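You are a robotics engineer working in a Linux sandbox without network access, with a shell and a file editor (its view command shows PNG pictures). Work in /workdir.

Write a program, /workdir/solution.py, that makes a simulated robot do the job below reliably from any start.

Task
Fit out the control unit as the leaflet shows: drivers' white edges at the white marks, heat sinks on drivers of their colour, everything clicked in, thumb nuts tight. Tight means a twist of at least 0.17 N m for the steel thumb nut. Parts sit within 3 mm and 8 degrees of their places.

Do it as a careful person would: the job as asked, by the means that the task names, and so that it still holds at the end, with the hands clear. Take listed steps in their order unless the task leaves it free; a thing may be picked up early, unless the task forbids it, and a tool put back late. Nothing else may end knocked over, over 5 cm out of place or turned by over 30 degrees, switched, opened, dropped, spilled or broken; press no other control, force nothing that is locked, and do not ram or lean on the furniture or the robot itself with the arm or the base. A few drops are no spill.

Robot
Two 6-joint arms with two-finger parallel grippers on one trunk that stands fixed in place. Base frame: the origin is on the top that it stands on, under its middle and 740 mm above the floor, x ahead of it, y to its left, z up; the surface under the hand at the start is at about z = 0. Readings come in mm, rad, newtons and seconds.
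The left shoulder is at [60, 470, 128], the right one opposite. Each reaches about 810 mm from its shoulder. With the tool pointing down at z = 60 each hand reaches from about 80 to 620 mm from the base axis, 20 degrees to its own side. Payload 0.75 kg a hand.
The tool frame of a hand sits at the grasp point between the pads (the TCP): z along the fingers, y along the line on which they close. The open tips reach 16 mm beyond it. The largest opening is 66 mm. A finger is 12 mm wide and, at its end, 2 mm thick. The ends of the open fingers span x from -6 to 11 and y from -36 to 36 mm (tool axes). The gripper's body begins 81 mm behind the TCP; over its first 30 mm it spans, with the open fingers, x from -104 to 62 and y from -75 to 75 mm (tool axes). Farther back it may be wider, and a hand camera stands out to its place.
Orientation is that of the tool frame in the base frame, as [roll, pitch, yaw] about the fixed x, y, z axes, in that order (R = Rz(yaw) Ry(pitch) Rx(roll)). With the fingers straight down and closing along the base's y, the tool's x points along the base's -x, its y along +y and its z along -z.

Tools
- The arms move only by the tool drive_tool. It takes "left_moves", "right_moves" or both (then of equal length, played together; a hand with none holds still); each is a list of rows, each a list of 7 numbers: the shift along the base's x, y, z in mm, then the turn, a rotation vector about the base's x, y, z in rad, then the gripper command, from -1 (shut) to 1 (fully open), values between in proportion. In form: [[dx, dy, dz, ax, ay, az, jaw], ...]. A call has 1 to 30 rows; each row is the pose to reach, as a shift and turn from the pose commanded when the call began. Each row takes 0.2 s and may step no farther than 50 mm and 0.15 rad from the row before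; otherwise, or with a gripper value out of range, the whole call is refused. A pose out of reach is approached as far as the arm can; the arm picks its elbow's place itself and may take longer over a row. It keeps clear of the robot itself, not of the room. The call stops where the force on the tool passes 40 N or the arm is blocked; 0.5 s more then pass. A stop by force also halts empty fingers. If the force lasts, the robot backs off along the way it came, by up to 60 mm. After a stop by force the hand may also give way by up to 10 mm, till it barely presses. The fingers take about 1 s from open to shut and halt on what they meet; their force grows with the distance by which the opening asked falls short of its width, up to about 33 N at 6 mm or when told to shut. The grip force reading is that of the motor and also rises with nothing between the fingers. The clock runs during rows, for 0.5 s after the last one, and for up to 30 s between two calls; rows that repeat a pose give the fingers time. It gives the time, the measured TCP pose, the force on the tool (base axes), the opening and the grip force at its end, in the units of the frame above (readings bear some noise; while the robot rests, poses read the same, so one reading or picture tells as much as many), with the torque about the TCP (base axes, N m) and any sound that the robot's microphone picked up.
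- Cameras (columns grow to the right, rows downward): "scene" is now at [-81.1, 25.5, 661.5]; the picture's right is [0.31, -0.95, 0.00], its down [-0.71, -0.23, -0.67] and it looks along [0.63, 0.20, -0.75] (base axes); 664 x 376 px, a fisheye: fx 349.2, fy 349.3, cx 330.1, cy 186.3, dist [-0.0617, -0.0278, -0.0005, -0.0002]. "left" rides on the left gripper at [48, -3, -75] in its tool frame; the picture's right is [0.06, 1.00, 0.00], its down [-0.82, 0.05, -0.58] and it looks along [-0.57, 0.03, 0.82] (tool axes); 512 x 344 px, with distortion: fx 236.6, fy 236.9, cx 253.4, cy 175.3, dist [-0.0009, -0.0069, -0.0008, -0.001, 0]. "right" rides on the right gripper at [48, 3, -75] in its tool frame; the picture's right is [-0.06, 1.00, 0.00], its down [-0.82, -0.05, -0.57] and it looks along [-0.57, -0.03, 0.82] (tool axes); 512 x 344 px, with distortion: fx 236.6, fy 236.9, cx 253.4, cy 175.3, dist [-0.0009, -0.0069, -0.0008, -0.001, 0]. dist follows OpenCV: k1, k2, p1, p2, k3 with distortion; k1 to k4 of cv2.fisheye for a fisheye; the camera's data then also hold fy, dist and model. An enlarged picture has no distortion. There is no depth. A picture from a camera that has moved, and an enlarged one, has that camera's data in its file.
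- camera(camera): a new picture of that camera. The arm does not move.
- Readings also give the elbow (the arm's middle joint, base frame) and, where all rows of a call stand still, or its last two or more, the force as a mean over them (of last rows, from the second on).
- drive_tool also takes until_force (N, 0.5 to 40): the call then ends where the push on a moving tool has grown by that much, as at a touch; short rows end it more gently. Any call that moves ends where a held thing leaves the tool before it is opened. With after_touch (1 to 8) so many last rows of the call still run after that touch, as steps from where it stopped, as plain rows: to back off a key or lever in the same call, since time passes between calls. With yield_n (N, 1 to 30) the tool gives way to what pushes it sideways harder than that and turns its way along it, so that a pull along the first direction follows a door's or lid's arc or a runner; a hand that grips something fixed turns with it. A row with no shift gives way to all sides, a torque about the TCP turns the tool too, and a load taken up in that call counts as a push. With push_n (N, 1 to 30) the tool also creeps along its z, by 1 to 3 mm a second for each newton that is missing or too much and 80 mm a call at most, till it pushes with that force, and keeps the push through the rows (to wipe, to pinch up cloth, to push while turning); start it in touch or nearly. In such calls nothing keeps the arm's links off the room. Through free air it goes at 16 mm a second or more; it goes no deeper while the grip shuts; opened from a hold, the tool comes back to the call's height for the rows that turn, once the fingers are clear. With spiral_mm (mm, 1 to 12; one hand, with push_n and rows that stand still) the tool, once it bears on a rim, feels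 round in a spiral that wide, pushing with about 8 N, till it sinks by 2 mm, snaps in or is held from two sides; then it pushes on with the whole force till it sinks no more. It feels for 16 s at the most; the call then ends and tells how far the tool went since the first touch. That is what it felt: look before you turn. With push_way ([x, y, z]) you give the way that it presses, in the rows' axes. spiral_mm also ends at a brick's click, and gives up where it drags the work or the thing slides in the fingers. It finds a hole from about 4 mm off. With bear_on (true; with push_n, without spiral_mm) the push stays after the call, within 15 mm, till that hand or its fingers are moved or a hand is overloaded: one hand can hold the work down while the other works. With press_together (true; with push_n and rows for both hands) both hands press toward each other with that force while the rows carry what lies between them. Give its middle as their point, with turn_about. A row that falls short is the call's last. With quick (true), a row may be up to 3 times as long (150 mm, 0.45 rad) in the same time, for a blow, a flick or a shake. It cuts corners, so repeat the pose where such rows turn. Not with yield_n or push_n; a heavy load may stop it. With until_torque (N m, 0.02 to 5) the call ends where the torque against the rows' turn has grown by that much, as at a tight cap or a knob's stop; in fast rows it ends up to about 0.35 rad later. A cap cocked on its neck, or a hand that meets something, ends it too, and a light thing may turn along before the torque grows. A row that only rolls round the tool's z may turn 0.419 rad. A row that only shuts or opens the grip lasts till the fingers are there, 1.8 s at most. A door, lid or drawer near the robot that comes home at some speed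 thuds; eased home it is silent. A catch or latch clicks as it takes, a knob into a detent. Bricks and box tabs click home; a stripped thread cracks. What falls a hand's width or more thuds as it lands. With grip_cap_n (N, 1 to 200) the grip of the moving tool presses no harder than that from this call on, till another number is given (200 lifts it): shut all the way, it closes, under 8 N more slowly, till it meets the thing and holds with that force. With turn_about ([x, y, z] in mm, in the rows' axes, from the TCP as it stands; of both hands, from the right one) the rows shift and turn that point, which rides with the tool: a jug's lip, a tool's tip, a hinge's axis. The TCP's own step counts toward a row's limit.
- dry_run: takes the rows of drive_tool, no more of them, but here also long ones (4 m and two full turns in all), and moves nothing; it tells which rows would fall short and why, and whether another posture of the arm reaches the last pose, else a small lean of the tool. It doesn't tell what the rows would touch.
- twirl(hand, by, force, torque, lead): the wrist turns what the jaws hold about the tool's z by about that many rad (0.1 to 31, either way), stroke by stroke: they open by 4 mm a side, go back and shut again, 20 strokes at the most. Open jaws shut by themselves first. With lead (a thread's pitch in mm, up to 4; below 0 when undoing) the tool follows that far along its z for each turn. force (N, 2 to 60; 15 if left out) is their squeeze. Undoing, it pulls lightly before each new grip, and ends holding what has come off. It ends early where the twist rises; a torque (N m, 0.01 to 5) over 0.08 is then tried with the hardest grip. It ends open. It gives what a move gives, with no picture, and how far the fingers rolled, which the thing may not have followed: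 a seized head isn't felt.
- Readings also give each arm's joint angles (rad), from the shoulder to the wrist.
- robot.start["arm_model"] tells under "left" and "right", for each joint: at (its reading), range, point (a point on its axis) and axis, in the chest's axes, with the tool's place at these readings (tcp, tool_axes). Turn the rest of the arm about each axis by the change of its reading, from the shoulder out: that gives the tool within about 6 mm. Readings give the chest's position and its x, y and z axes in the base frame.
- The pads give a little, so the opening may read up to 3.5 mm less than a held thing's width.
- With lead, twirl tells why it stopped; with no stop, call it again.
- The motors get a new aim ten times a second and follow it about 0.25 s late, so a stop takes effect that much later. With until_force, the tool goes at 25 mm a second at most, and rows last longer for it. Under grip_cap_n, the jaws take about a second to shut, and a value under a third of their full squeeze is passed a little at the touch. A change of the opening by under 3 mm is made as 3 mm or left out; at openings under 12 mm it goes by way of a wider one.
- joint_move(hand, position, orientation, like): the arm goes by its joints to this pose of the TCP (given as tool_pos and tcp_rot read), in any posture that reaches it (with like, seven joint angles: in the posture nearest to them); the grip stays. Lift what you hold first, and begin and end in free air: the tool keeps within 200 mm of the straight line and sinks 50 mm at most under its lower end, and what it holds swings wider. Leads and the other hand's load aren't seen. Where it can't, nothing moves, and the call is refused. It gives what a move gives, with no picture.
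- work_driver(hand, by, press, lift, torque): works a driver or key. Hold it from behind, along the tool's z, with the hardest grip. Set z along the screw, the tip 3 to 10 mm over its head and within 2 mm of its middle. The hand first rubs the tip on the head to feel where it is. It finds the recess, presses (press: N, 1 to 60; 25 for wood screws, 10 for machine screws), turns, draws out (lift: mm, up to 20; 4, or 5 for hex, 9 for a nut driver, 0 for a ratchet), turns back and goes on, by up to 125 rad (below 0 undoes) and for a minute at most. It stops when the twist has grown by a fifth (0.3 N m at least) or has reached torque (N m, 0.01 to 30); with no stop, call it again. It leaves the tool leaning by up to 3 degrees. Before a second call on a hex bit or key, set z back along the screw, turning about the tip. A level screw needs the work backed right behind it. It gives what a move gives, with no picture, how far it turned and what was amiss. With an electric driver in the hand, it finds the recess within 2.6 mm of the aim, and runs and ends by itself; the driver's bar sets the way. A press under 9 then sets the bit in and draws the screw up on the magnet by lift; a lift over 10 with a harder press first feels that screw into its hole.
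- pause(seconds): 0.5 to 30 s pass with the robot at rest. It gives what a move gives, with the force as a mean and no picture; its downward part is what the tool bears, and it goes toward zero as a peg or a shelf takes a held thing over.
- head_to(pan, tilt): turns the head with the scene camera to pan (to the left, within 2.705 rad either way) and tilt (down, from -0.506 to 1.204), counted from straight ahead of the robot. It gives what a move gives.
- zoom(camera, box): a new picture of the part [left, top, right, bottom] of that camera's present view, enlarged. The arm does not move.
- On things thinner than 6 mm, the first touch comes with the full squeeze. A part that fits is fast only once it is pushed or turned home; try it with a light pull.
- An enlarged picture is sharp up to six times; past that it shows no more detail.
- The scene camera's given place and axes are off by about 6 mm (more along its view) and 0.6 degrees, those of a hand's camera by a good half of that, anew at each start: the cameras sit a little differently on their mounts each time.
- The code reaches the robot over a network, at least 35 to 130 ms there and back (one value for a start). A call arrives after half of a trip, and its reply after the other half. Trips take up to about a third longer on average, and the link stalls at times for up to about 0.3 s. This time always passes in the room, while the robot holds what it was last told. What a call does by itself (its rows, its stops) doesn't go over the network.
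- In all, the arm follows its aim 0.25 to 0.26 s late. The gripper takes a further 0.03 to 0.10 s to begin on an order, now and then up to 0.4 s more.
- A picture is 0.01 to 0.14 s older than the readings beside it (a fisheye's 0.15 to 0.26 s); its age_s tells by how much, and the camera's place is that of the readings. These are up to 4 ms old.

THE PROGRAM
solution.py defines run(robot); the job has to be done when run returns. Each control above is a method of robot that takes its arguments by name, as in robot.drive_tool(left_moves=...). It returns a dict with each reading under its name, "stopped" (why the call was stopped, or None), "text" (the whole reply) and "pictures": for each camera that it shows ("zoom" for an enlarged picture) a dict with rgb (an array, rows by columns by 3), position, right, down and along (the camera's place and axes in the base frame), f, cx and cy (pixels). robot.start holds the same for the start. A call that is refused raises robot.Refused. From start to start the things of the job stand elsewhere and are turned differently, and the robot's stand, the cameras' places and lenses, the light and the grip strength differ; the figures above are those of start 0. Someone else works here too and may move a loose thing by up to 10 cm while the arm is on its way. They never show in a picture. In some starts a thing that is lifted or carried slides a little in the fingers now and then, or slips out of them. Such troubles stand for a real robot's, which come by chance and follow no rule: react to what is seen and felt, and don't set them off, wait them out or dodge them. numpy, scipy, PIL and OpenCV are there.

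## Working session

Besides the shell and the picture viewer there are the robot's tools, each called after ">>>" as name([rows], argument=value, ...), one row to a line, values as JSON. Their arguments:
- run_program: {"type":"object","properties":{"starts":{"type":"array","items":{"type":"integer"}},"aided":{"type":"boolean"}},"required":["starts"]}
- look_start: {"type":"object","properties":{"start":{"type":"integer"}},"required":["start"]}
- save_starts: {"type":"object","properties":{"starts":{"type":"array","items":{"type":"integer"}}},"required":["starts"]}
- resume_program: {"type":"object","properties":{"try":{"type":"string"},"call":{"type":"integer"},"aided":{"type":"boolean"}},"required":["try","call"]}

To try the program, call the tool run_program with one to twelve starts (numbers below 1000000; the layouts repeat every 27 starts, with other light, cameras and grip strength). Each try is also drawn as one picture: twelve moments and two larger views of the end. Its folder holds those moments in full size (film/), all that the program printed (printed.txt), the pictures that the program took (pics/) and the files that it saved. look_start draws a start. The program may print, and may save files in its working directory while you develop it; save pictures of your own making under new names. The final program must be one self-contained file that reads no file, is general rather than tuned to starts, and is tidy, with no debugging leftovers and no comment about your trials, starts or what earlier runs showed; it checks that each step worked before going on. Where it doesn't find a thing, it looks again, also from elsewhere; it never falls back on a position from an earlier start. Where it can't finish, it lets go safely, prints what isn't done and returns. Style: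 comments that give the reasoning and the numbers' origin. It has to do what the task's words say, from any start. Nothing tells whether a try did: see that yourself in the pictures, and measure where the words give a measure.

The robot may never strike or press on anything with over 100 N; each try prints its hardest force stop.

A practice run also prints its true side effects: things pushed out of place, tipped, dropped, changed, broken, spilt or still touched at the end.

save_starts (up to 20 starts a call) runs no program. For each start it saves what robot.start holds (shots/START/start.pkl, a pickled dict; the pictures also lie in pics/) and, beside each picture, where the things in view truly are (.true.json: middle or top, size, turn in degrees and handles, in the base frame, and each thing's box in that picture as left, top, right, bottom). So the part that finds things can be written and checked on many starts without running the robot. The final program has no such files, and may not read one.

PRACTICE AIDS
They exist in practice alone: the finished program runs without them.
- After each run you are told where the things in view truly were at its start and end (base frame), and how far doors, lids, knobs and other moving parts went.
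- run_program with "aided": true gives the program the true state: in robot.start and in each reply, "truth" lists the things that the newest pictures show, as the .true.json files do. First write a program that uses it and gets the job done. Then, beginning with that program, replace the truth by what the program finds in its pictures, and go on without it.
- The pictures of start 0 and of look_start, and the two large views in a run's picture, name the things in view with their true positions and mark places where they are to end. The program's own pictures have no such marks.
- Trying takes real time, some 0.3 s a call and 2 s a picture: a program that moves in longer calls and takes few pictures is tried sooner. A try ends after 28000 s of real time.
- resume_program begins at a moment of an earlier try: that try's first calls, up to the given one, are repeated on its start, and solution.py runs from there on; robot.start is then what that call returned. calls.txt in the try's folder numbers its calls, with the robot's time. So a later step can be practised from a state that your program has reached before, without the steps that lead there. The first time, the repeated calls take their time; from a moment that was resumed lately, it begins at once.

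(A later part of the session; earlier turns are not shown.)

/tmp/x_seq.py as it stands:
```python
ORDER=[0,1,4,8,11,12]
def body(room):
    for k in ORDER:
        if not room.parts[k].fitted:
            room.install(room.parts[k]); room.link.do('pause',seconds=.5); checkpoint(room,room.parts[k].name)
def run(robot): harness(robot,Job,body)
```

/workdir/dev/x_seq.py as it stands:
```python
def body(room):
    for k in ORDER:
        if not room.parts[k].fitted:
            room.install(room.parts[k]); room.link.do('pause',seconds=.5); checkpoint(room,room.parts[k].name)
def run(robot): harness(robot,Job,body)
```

View /workdir/m.png

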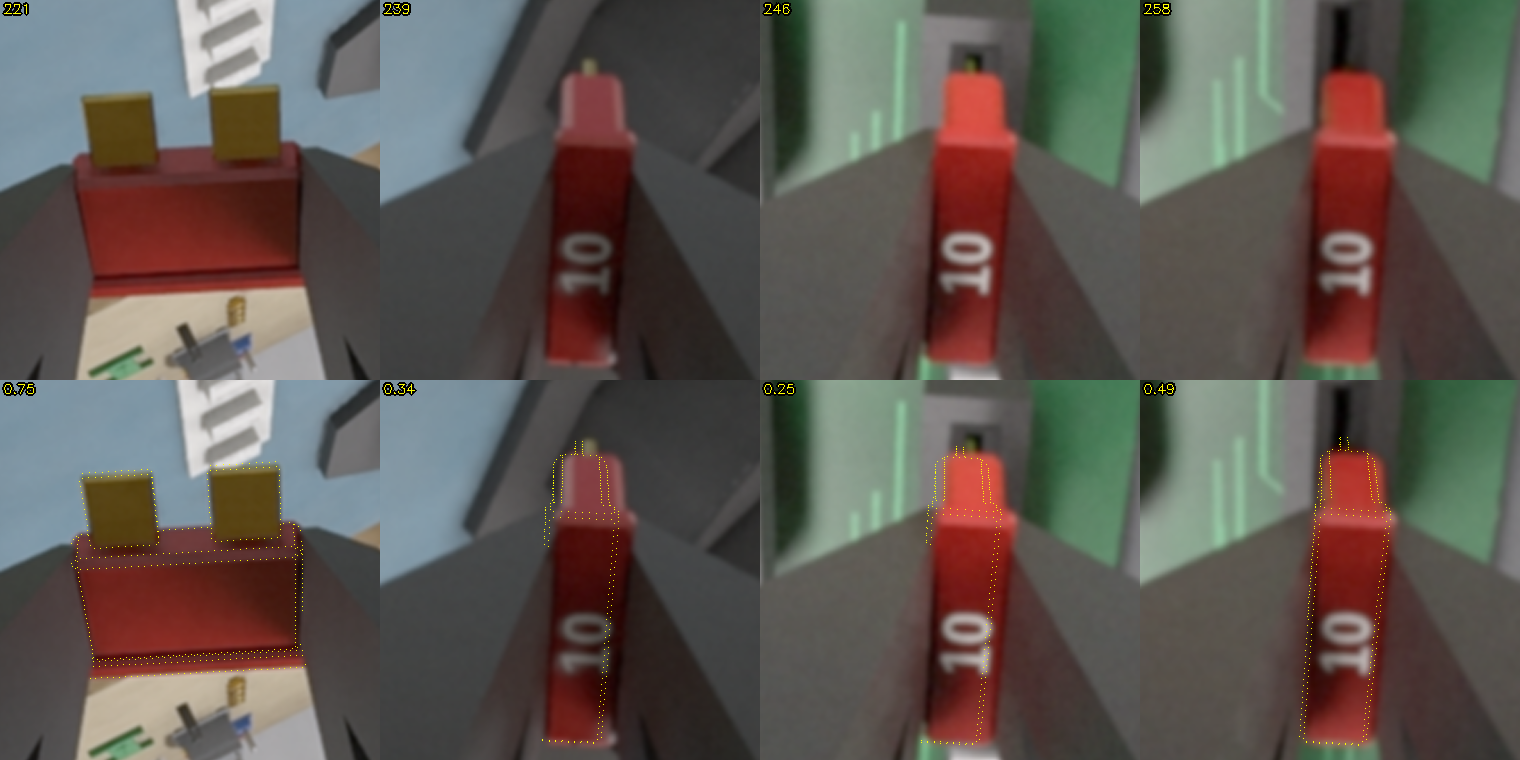

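```bash
cd /workdir && ls && wc -l src/* dev/harness.py && cat build.sh seq.sh && cat dev/harness.py
```

```text
__pycache__
build.sh
dev
m.png
m2.png
pics
runs
seq.sh
shots
show_truth.py
solution.py
src
start0
   88 src/10_maths.py
  117 src/20_solids.py
  193 src/30_models.py
  164 src/40_vision.py
  107 src/45_search.py
  271 src/50_arm.py
  136 src/55_survey.py
  202 src/60_room.py
  156 src/65_grasps.py
  280 src/70_skills.py
   39 src/90_job.py
   60 dev/harness.py
 1813 total
#!/bin/bash
# build.sh experiment.py [state.pkl]: src + harness + experiment -> solution.py
cd /workdir; cat src/[0-9]*.py dev/harness.py > solution.py
if [ -n "$2" ]; then echo "STATE='$(base64 -w0 $2)'" >> solution.py; else echo "STATE=None" >> solution.py; fi
cat $1 >> solution.py; python3 -m py_compile solution.py && wc -l solution.py
#!/bin/bash
# seq.sh "order" [state]
cd /workdir; (echo "ORDER=$1"; cat dev/x_seq.py) > /tmp/x_seq.py; ./build.sh /tmp/x_seq.py $2

# ======== dev harness
import pickle, base64, time, traceback, zlib
np.set_printoptions(precision=2,suppress=True,linewidth=200)
CALLS=[0]; MOVES=[]; VIEWS=[]; ROOM=[None]
def log(*a):
    print(f'[{CALLS[0]}]',*[np.round(x,2) if isinstance(x,(float,np.floating)) else x for x in a],flush=True)
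class Counting:
    def __init__(s,r): s._r=r; s.start=r.start; s.Refused=r.Refused
    def __getattr__(s,n):
        f=getattr(s._r,n)
        def g(**k):
            CALLS[0]+=1; r=f(**k)
            if r.get('stopped'): log('STOPPED',n,r['stopped'])
            t=r.get('text','')
            for w in ('click','thud','crack','short','sound','heard'):
                if w in t: log('TEXT',[l for l in t.split('\n') if w in l]); break
            if r.get('truth'): TRUTH.update({t['name']:t for t in r['truth']})
            return r
        return g
TRUTH={}
_follow=Arm.follow
def follow(self,aims,**o):
    r=_follow(self,aims,**o); MOVES.append((CALLS[0],self.side,self.aim.copy(),self.q.copy(),self.lead.copy(),self.reading('force'),self.offsets)); return r
Arm.follow=follow
_look=Arm.look
def look(self,*a,**k):
    v=_look(self,*a,**k); v.call=CALLS[0]
    VIEWS.append(dict(call=CALLS[0],side=self.side,T=v.T,tool=self.T,opening=self.opening,tint=self.tint,held=self.held and ROOM[0].parts.index(self.held),grip=self.grip,unit=ROOM[0].unit,f=v.f,c=v.centre)); return v
Arm.look=look
SH={'fuse':FUSE_RACK,'driver':DRIVER_RACK}
def state(room):
    d={k:v for k,v in room.__dict__.items() if k not in('link','arms','parts','racks','fixed')}
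    d['racks']={k:room.racks[v] for k,v in SH.items() if v in room.racks}
    d['parts']=[{k:v for k,v in p.__dict__.items() if k!='shape'} for p in room.parts]
    d['arms']=[dict({k:v for k,v in a.__dict__.items() if k not in('link','lens','held','grasp')},held=a.held and room.parts.index(a.held),
                    grasp=getattr(a,'grasp',None) and tuple(a.grasp),lens={k:v for k,v in a.lens.items() if k!='rgb'}) for a in room.arms]
    d['call']=CALLS[0]; return d
def checkpoint(room,name=''):
    pickle.dump(state(room),open(f'state_{CALLS[0]}.pkl','wb')); log('CHECKPOINT',name)
def restore(cls,robot,d):
    room=cls.__new__(cls); room.link=Link(robot); room.parts=parts_in_order(); CALLS[0]=d['call']
    room.fixed=[(ARM_BASE, shift(*place[:2])) for place in SHOULDER.values()] + [(HEAD_POST, EYE)]
    room.__dict__.update({k:v for k,v in d.items() if k not in('arms','parts','racks','call')}); room.racks={SH[k]:v for k,v in d['racks'].items()}
    for p,e in zip(room.parts,d['parts']): p.__dict__.update({k:v for k,v in e.items() if k not in('seat',)})
    room.arms=[]
    for e in d['arms']:
        a=Arm.__new__(Arm); a.__dict__.update(e); a.link=room.link; a.lens=dict(e['lens'],rgb=np.zeros((344,512,3),'u1')); a.held=None if e['held'] is None else room.parts[e['held']]
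        if e.get('grasp'): a.grasp=Grasp(*e['grasp'])
        room.arms.append(a)
    return room
def harness(robot,cls,body):
    robot=Counting(robot); t0=time.time()
    try:
        if STATE: room=ROOM[0]=restore(cls,robot,pickle.loads(base64.b64decode(STATE)))
        else:
            room=ROOM[0]=cls(robot); room.set_up(); room.link.do('pause',seconds=.5); checkpoint(room,'set up')
        body(room)
    except Exception: print(traceback.format_exc())
    pickle.dump(dict(moves=MOVES,views=VIEWS),open('dev.pkl','wb')); log('END real',time.time()-t0,'cpu',time.process_time(),'sim',room.link.last['t'])
```

```bash
cd /workdir && cat src/00* src/10* src/20* src/30*
```

```text
import collections
import functools
import itertools

import cv2
import numpy as np
from scipy.optimize import least_squares, linear_sum_assignment
from scipy.spatial import ConvexHull
from scipy.spatial.transform import Rotation

# ------------------------------------------------------------------ poses (4 x 4 matrices; mm, rad)

DEG = np.pi / 180
EYE = np.eye(4)
UP = np.array([0.0, 0.0, 1.0])


def pose(R=np.eye(3), p=(0, 0, 0)):
    T = np.eye(4)
    T[:3, :3], T[:3, 3] = R, p
    return T


def shift(x=0.0, y=0.0, z=0.0):
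    return pose(p=(x, y, z))


def rx(a):
    c, s = np.cos(a), np.sin(a)
    return np.array([[1, 0, 0], [0, c, -s], [0, s, c]])


def ry(a):
    c, s = np.cos(a), np.sin(a)
    return np.array([[c, 0, s], [0, 1, 0], [-s, 0, c]])


def rz(a):
    c, s = np.cos(a), np.sin(a)
    return np.array([[c, -s, 0], [s, c, 0], [0, 0, 1]])


def inv(T):
    return pose(T[:3, :3].T, -T[:3, :3].T @ T[:3, 3])


def carry(T, points):
    return np.asarray(points, float) @ T[:3, :3].T + T[:3, 3]


def rotvec(R):
    return Rotation.from_matrix(R[:3, :3]).as_rotvec()


def rotation(w):
    return cv2.Rodrigues(np.asarray(w, float))[0]


def step(x):
    """The pose that shifts by x[:3] and turns by the rotation vector x[3:]."""
    return pose(rotation(x[3:]), x[:3])


def gap(A, B):
    """Shift and rotation vector from pose A to pose B, in A's axes: A @ step(gap(A, B)) is B."""
    D = inv(A) @ B
    return np.r_[D[:3, 3], rotvec(D)]


def norm(v):
    return float(np.linalg.norm(v))


def unit(v):
    return v / (np.linalg.norm(v, axis=-1, keepdims=True) + 1e-12)


def wrap(a):
    return (a + np.pi) % (2 * np.pi) - np.pi


def yaw_of(T):
    return np.arctan2(T[1, 0], T[0, 0])


def flat(x, y, yaw, z=0.0):
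    return pose(rz(yaw), (x, y, z))


# ------------------------------------------------------------------ shapes made of convex solids

# Colours of faces that look up, as the cameras show them under neutral light (RGB).
PAINTS = {
    'mat': (88, 112, 124), 'black': (48, 46, 45), 'finger': (30, 30, 30), 'case': (72, 70, 73),
    'pcb': (45, 92, 52), 'white': (225, 220, 208), 'steel': (120, 118, 116), 'brass': (160, 128, 50),
    'red': (190, 42, 36), 'green': (58, 160, 72), 'blue': (35, 80, 180), 'purple': (120, 60, 170),
    'yellow': (222, 182, 32), 'orange': (225, 105, 42), 'hole': (16, 16, 16),
}
PAINT_NO = {name: i for i, name in enumerate(PAINTS)}
PAINT_RGB = np.array(list(PAINTS.values()), float)


class Solid:
    """The convex hull of some points. A decal is drawn but takes no room."""

    def __init__(self, points, paint, decal=False):
        self.points = np.array(points, float)
        self.paint, self.decal = PAINT_NO[paint], decal
        planes = []
        for e in ConvexHull(self.points).equations:
            if not any(np.abs(e - known).max() < 1e-4 for known in planes):
                planes.append(e)
        self.planes = np.array(planes)
        self.middle = (self.points.min(0) + self.points.max(0)) / 2
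        self.radius = np.linalg.norm(self.points - self.middle, axis=1).max()
        on = np.abs(self.points @ self.planes[:, :3].T + self.planes[:, 3]) < 1e-4
        shared = np.triu(on.astype(int) @ on.T.astype(int), 1)
        self.edges = [(a, b, *np.flatnonzero(on[a] & on[b])[:2]) for a, b in np.argwhere(shared >= 2)]


def box(x, y, z, paint, bevel=0.0, decal=False):
    """x, y, z: (low, high), or one number for a width centred on 0."""
    spans = np.array([s if np.ndim(s) else (-s / 2, s / 2) for s in (x, y, z)], float)
    middle, half = spans.mean(1), np.abs(spans[:, 1] - spans[:, 0]) / 2
    halves = [half - bevel * (1 - axis) for axis in np.eye(3)] if bevel else [half]
    return Solid([middle + h * s for h in halves for s in itertools.product((-1, 1), repeat=3)], paint, decal)


def about(middle, width):
    return middle - width / 2, middle + width / 2


def disc(x, y, width, z, paint, sides=24, decal=False):
    angles = np.arange(sides) * 2 * np.pi / sides
    return Solid([(x + width / 2 * np.cos(a), y + width / 2 * np.sin(a), h) for h in z for a in angles], paint, decal)


class Shape:
    """Solids that move as one, with points sampled along their edges every so many mm."""

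    def __init__(self, solids, spacing=0.7):
        self.solids = solids
        corners = np.vstack([s.points for s in solids])
        self.low, self.high = corners.min(0), corners.max(0)
        self.middle, self.radius = (self.low + self.high) / 2, norm(self.high - self.low) / 2
        self.corners = corners[ConvexHull(corners).vertices]
        rows = []
        for k, solid in enumerate(solids):
            for a, b, f, g in solid.edges:
                A, B = solid.points[a], solid.points[b]
                if norm(B - A) > 0.8:
                    n = max(1, round(norm(B - A) / spacing))
                    rows += [np.r_[A + (B - A) * (i + 0.5) / n, unit(B - A), solid.planes[f, :3], solid.planes[g, :3],
                                   k, a, b] for i in range(n)]
        rows = np.array(rows)
        rows = rows[self.distance(rows[:, :3]) > -0.03]
        self.edge_at, self.edge_way, self.face_a, self.face_b = (rows[:, i:i + 3] for i in (0, 3, 6, 9))
        self.edge_id = rows[:, 12:].astype(int)
        self.edge_sharp = (self.face_a * self.face_b).sum(1) < np.cos(35 * DEG)

    def distance(self, points):
        """Lower bound of each point's distance from the shape, below 0 inside."""
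        best = np.full(len(points), np.inf)
        for s in self.solids:
            if not s.decal:
                best = np.minimum(best, (points @ s.planes[:, :3].T + s.planes[:, 3]).max(1))
        return best


def cast(bodies, origin, rays):
    """First hit of each unit ray on the (shape, pose) pairs: depth, paint, normal and number of the body."""
    n = len(rays)
    depth, paint, body = np.full(n, np.inf), np.zeros(n, int), np.full(n, -1)
    normal = np.tile([0.0, 0.0, 1.0], (n, 1))

    def passing(middle, radius, d):
        along = d @ middle
        return (middle @ middle - along * along < radius * radius) & (along > -radius)

    for k, (shape, T) in enumerate(bodies):
        R = T[:3, :3]
        o = (origin - T[:3, 3]) @ R
        chosen = np.flatnonzero(passing(carry(T, shape.middle) - origin, shape.radius, rays))
        local = rays[chosen] @ R
        for s in shape.solids if len(chosen) else ():
            near = np.flatnonzero(passing(s.middle - o, s.radius, local))
            if not len(near):
                continue
            slope = local[near] @ s.planes[:, :3].T
            t = -(s.planes[:, :3] @ o + s.planes[:, 3]) / np.where(slope == 0, 1e-12, slope)
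            entering = np.where(slope < 0, t, -np.inf)
            face = entering.argmax(1)
            enter = entering[np.arange(len(near)), face]
            index = chosen[near]
            hit = (enter < np.where(slope < 0, np.inf, t).min(1)) & (enter > 0) & (enter < depth[index])
            index = index[hit]
            depth[index], paint[index], body[index] = enter[hit], s.paint, k
            normal[index] = s.planes[face[hit], :3] @ R.T
    return depth, paint, normal, body


def shaded(paint, normal):
    """The light comes from above: upright faces show about half as bright as those that look up."""
    return PAINT_RGB[paint] * (0.5 + 0.5 * np.clip(normal[:, 2:], -0.3, 1))


# ------------------------------------------------------------------ the things of the job
# All sizes were measured from close pictures. A part's origin is the middle of the face that it sits on
# when it is fitted, with z up and x along the unit.

PCB_TOP, POST_TOP, STUD_TOP = 42.2, 76.2, 94.0
BACK_ROW, FRONT_ROW, POST_X = 22.0, -30.0, 95.0
# The leaflet's order, from the unit's -x end.
DRIVER_X = {'red': -54.0, 'green': -18.0, 'blue': 18.0, 'purple': 54.0}
FUSE_X = {'red': -70.0, 'blue': -47.0, 'yellow': -24.0}
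RELAY_X = 4.0
BLOCK_X = {'green': 36.0, 'orange': 65.0}
SOCKET_TOP = {'driver': 50.65, 'fuse': 52.15, 'relay': 51.2, 'block': 53.2}
CHIP_TOP, CHIP_Y, BRIDGE_TOP, NUT_TOP = 7.4, 1.5, 8.8, 13.0
SIDES = (-1, 1)


def unit_solids():
    def socket(kind, x, y, width, depth, paint):
        return box(about(x, width), about(y, depth), (PCB_TOP, SOCKET_TOP[kind]), paint)

    solids = [box(210, 130, (6, 37.1), 'case'), box(170, 112.1, (39.6, PCB_TOP), 'pcb'),
              box(10, about(-6, 10), (PCB_TOP, 42.9), 'black'), socket('relay', RELAY_X, FRONT_ROW, 16.2, 28.1, 'white')]
    for x in DRIVER_X.values():
        solids += [socket('driver', x, BACK_ROW, 20, 24, 'black'), box(about(x, 14.3), (4.85, 8.1), (PCB_TOP, 42.4), 'white')]
    solids += [socket('fuse', x, FRONT_ROW, 9, 22, 'black') for x in FUSE_X.values()]
    solids += [socket('block', x, FRONT_ROW, 14.1, 25.1, colour) for colour, x in BLOCK_X.items()]
    for side in SIDES:
        solids += [box(about(side * POST_X, 16), about(BACK_ROW, 30), (36, POST_TOP), 'case', 0.9),
                   disc(side * POST_X, BACK_ROW, 5.8, (POST_TOP, STUD_TOP), 'white', 12)]
        solids += [disc(side * 80, y, 5, (PCB_TOP, 43.6), 'steel', 10) for y in (-51, 51)]
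    return solids


def driver_solids(colour):
    solids = [box(18, (-12.45, 12.5), (4, 5.4), colour), box(16.9, (-12.5, -8.73), (3.99, 5.85), 'white'),
              box(8.9, about(CHIP_Y, 8.9), (5.4, CHIP_TOP), 'black')]
    for side in SIDES:
        solids += [box(about(side * 6.35, 4.3), 23.6, (0, 4), colour)]
        solids += [box(about(side * 6.35, 0.65), about((k - 3.5) * 2.54, 0.65), (-5.8, 0), 'brass') for k in range(8)]
    return solids


def sink_solids(colour):
    return [box(14, 14, (0, 3.6), colour)] + [box(14, about(y, 2.4), (3, 13), colour) for y in (-5.8, 0, 5.8)]


def fuse_solids(colour):
    return [box(4, 18, (0, 11), colour, 0.6), box(5, 19, (10.4, 12.4), colour, 0.3)] + [
        box(0.6, about(side * 4.7, 5.3), (-6.6, 0), 'brass') for side in SIDES]


def relay_solids(colour):
    return [box(14, 28, (0, 24), colour, 0.8)] + [box(about(side * 3.2, 0.6), about((k - 1.5) * 5.85, 2.6), (-5.8, 0), 'brass')
                                                   for side in SIDES for k in range(4)]


def block_solids(colour):
    return [box(12, 22, (0, 15), colour, 0.8), box(7, 18, (-7.8, 1), colour, 0.5)]


def bridge_solids(colour):
    solids, top = [], (BRIDGE_TOP - 1, BRIDGE_TOP + 0.02)
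    for s in SIDES:
        solids += [box((s * 28, s * 106), 26, (0, BRIDGE_TOP), colour), disc(s * POST_X, 0, 6.8, top, 'hole', 16, decal=True)]
        for t in SIDES:
            solids += [box((s * 21.9, s * 24.8), (t * 13, t * 24.8), (top[0], 13), colour),
                       box((s * 13, s * 20.5), (t * 21.9, t * 24.8), (top[0], 13), colour)]
    # The plate in the middle, as wedges round its hole.
    ways = [np.array([np.cos(a), np.sin(a)]) for a in np.arange(17) * np.pi / 8]
    for pair in zip(ways, ways[1:]):
        ring = [p for way in pair for p in (17.2 * way, way / np.abs(way).max() * [28, 25])]
        solids.append(Solid([(*p, z) for p in ring for z in (0, BRIDGE_TOP)], colour))
    return solids


def nut_solids(colour):
    """Its polished sides mirror the mat."""
    return [disc(0, 0, 22.6, (12, NUT_TOP + 0.02), colour, decal=True), disc(0, 0, 23.2, (4.5, 12.5), 'mat'),
            disc(0, 0, 13.5, (0, 5), 'mat', 12), disc(0, 0, 6.45, (12, NUT_TOP + 0.04), 'hole', 16, decal=True)]


def fan_solids(colour):
    return [box(40, 40, (0, 15), colour, 0.4), disc(0, 0, 17.3, (14, 15.02), 'white', decal=True)]


def rack(length, sockets):
    """The parts came in two racks. sockets: x, width, depth, height, and the middles and width of its slots."""
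    solids = [box(length, 44.5, (0, 2.5), 'white')]
    for x, width, depth, top, slots, slot in sockets:
        solids += [box(about(x, width), depth, (1, top), 'white')]
        solids += [box(about(x + dx, slot), depth - 4, (top - 1, top + 0.02), 'case', decal=True) for dx in slots]
    return Shape(solids, 1.5)


UNIT = Shape(unit_solids(), 1.5)
RACK_SEATS = [shift(x, 0, 11) for x in (-72, -24, 24, 72)]
DRIVER_RACK = rack(191, [(T[0, 3], 20, 24, 11, (-6.35, 6.35), 2) for T in RACK_SEATS])
FUSE_RACK = rack(237, [(x, 9, 22, 12.5, (0,), 2.5) for x in (-99.5, -61, -22.5)] + [(17.5, 16, 28, 11.5, (-3.2, 3.2), 2.5)]
                 + [(x, 14, 25, 13.5, (0,), 8.5) for x in (61, 102.5)])
# The leaflet is an A3 board that leans back by 30 degrees; its origin is the middle of its foot.
LEAFLET = Shape([Solid([(x, y, z) for y in (-210, 210) for x, z in ((0, 0), (150, 257), (200, 0))], 'white')], 6)
ARM_BASE = Shape([disc(0, 0, 220, (0, 22), 'case', 12), disc(0, 0, 150, (0, 190), 'case', 12), box((-220, 0), 130, (0, 90), 'case')], 8)
HEAD_POST = Shape([disc(5, 0, 110, (0, 12), 'steel', 12),
                   Solid([(x, y, z) for y in (-40, 40) for x, z in ((-40, 0), (45, 0), (-120, 400), (-40, 400))], 'case')], 8)
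LYING = ry(np.pi / 2)


class Part:
    """A part of the job. seat is its place in the unit's frame; T is where it is, None while that is unknown."""

    def __init__(self, kind, colour, solids, seat, turns=2, lying=False):
        self.kind, self.colour, self.name = kind, colour, f'{colour} {kind}'
        self.shape, self.seat, self.lying = Shape(solids(colour), 1.0 if kind == 'bridge' else 0.5), seat, lying
        self.turns = turns      # so many turns about its z leave it looking the same
        self.T, self.fitted = None, False
        # From this height above its seat it touches nothing yet: 3 mm more than its pins, the studs or the lugs.
        self.lift = 3 + {'bridge': STUD_TOP - POST_TOP, 'nut': STUD_TOP - POST_TOP - BRIDGE_TOP, 'fan': 4.2}.get(kind, -self.shape.low[2])

    def twins(self, T):
        return [T @ pose(rz(2 * np.pi * k / self.turns)) for k in range(self.turns)]

    def turned_like(self, T, like):
        """The same thing as at T, described by the pose that is nearest to like."""
        M = T[:3, :3].T @ like[:3, :3]
        angle, period = np.arctan2(M[1, 0] - M[0, 1], M[0, 0] + M[1, 1]), 2 * np.pi / self.turns
        return T @ pose(rz(angle if self.kind == 'nut' else period * round(angle / period)))

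    def resting(self, R, place):
        """Its pose on the table, turned by R, with its middle over that place."""
        middle = R @ self.shape.middle
        return pose(R, (place[0] - middle[0], place[1] - middle[1], -(self.shape.corners @ R[2]).min()))

    def usual_poses(self, place):
        yaws = np.arange(0, 360 / (1 if self.lying else self.turns), 6 if self.kind == 'bridge' else 15) * DEG
        return [self.resting(rz(yaw) @ (LYING if self.lying else np.eye(3)), place) for yaw in yaws]

    def any_poses(self, place):
        """Rotations some 25 degrees apart."""
        ups = [(0, 0), (np.pi, 0)] + [(lean * DEG, a) for lean, n in ((25, 6), (55, 10), (90, 12), (135, 8))
                                      for a in np.arange(0, 2 * np.pi / self.turns - 0.01, 2 * np.pi / n)]
        return [self.resting(rz(yaw) @ ry(lean) @ rz(a), place) for lean, a in ups for yaw in np.arange(0, 360, 24) * DEG]


def parts_in_order():
    """The leaflet's steps 2 to 9."""
    on_driver, on_bridge = SOCKET_TOP['driver'] + CHIP_TOP, POST_TOP + BRIDGE_TOP
    return [
        *(Part('driver', c, driver_solids, shift(x, BACK_ROW, SOCKET_TOP['driver']), 1) for c, x in DRIVER_X.items()),
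        *(Part('sink', c, sink_solids, shift(x, BACK_ROW + CHIP_Y, on_driver)) for c, x in DRIVER_X.items()),
        *(Part('fuse', c, fuse_solids, shift(x, FRONT_ROW, SOCKET_TOP['fuse']), lying=True) for c, x in FUSE_X.items()),
        Part('relay', 'white', relay_solids, shift(RELAY_X, FRONT_ROW, SOCKET_TOP['relay']), lying=True),
        *(Part('block', c, block_solids, shift(x, FRONT_ROW, SOCKET_TOP['block']), lying=True) for c, x in BLOCK_X.items()),
        Part('bridge', 'orange', bridge_solids, shift(0, BACK_ROW, POST_TOP)),
        *(Part('nut', 'steel', nut_solids, shift(side * POST_X, BACK_ROW, on_bridge), 12) for side in SIDES),
        Part('fan', 'black', fan_solids, shift(0, BACK_ROW, on_bridge), 4)]


# ------------------------------------------------------------------ the hand, in its tool frame

TIP = np.array([3.3, 0.0, 16.0])        # the middle between the fingers' ends, which are 10 mm wide


def finger_solids(opening):
    """Each finger is an A-frame. From its end, the inner face falls back by 0.10 mm a mm and the outer by 0.46."""
    solids = []
    for side in SIDES:
        def prism(*corners):
            return Solid([(x, side * (opening / 2 + y), z) for x, z in corners
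                          for y in (0.103 * (16 - max(z, -34)), 1.8 + 0.455 * (16 - max(z, -34)))], 'finger')

        solids += [prism((3.3, 16), (8.3, 16), (17.9, -34), (8.2, -34), (2, -1.5)),
                   prism((3.3, 16), (-1.7, 16), (-20.1, -34), (-9.9, -34), (2, -1.5)),
                   prism((17.9, -34), (8.2, -34), (19, -58), (27, -60), (29, -52), (27, -46)),
                   prism((-20.1, -34), (-9.9, -34), (-18, -58), (-28, -58)), prism((-27, -56), (26, -56), (22, -70), (-22, -70))]
    return solids


@functools.cache
def fingers(opening):
    return Shape(finger_solids(opening), 0.7)


# Rail, camera, empty camera mount and wrist, each a little larger than it shows in pictures.
HAND_BODY = Shape([box((-28, 30), 152, (-112, -68), 'black'), box((25, 64), 40, (-115, -64), 'black'),
                   box((-105, -20), 56, (-140, -80), 'black'), box(70, 84, (-235, -112), 'black')], 8)


@functools.cache
def hand_points(opening):
    """Points on the fingers, and on the rest of the hand."""
    on_fingers = fingers(2).edge_at[::5]
    return on_fingers + np.outer(np.sign(on_fingers[:, 1]), [0, opening / 2 - 1, 0]), HAND_BODY.edge_atcat: 'src/00*': No such file or directory
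```

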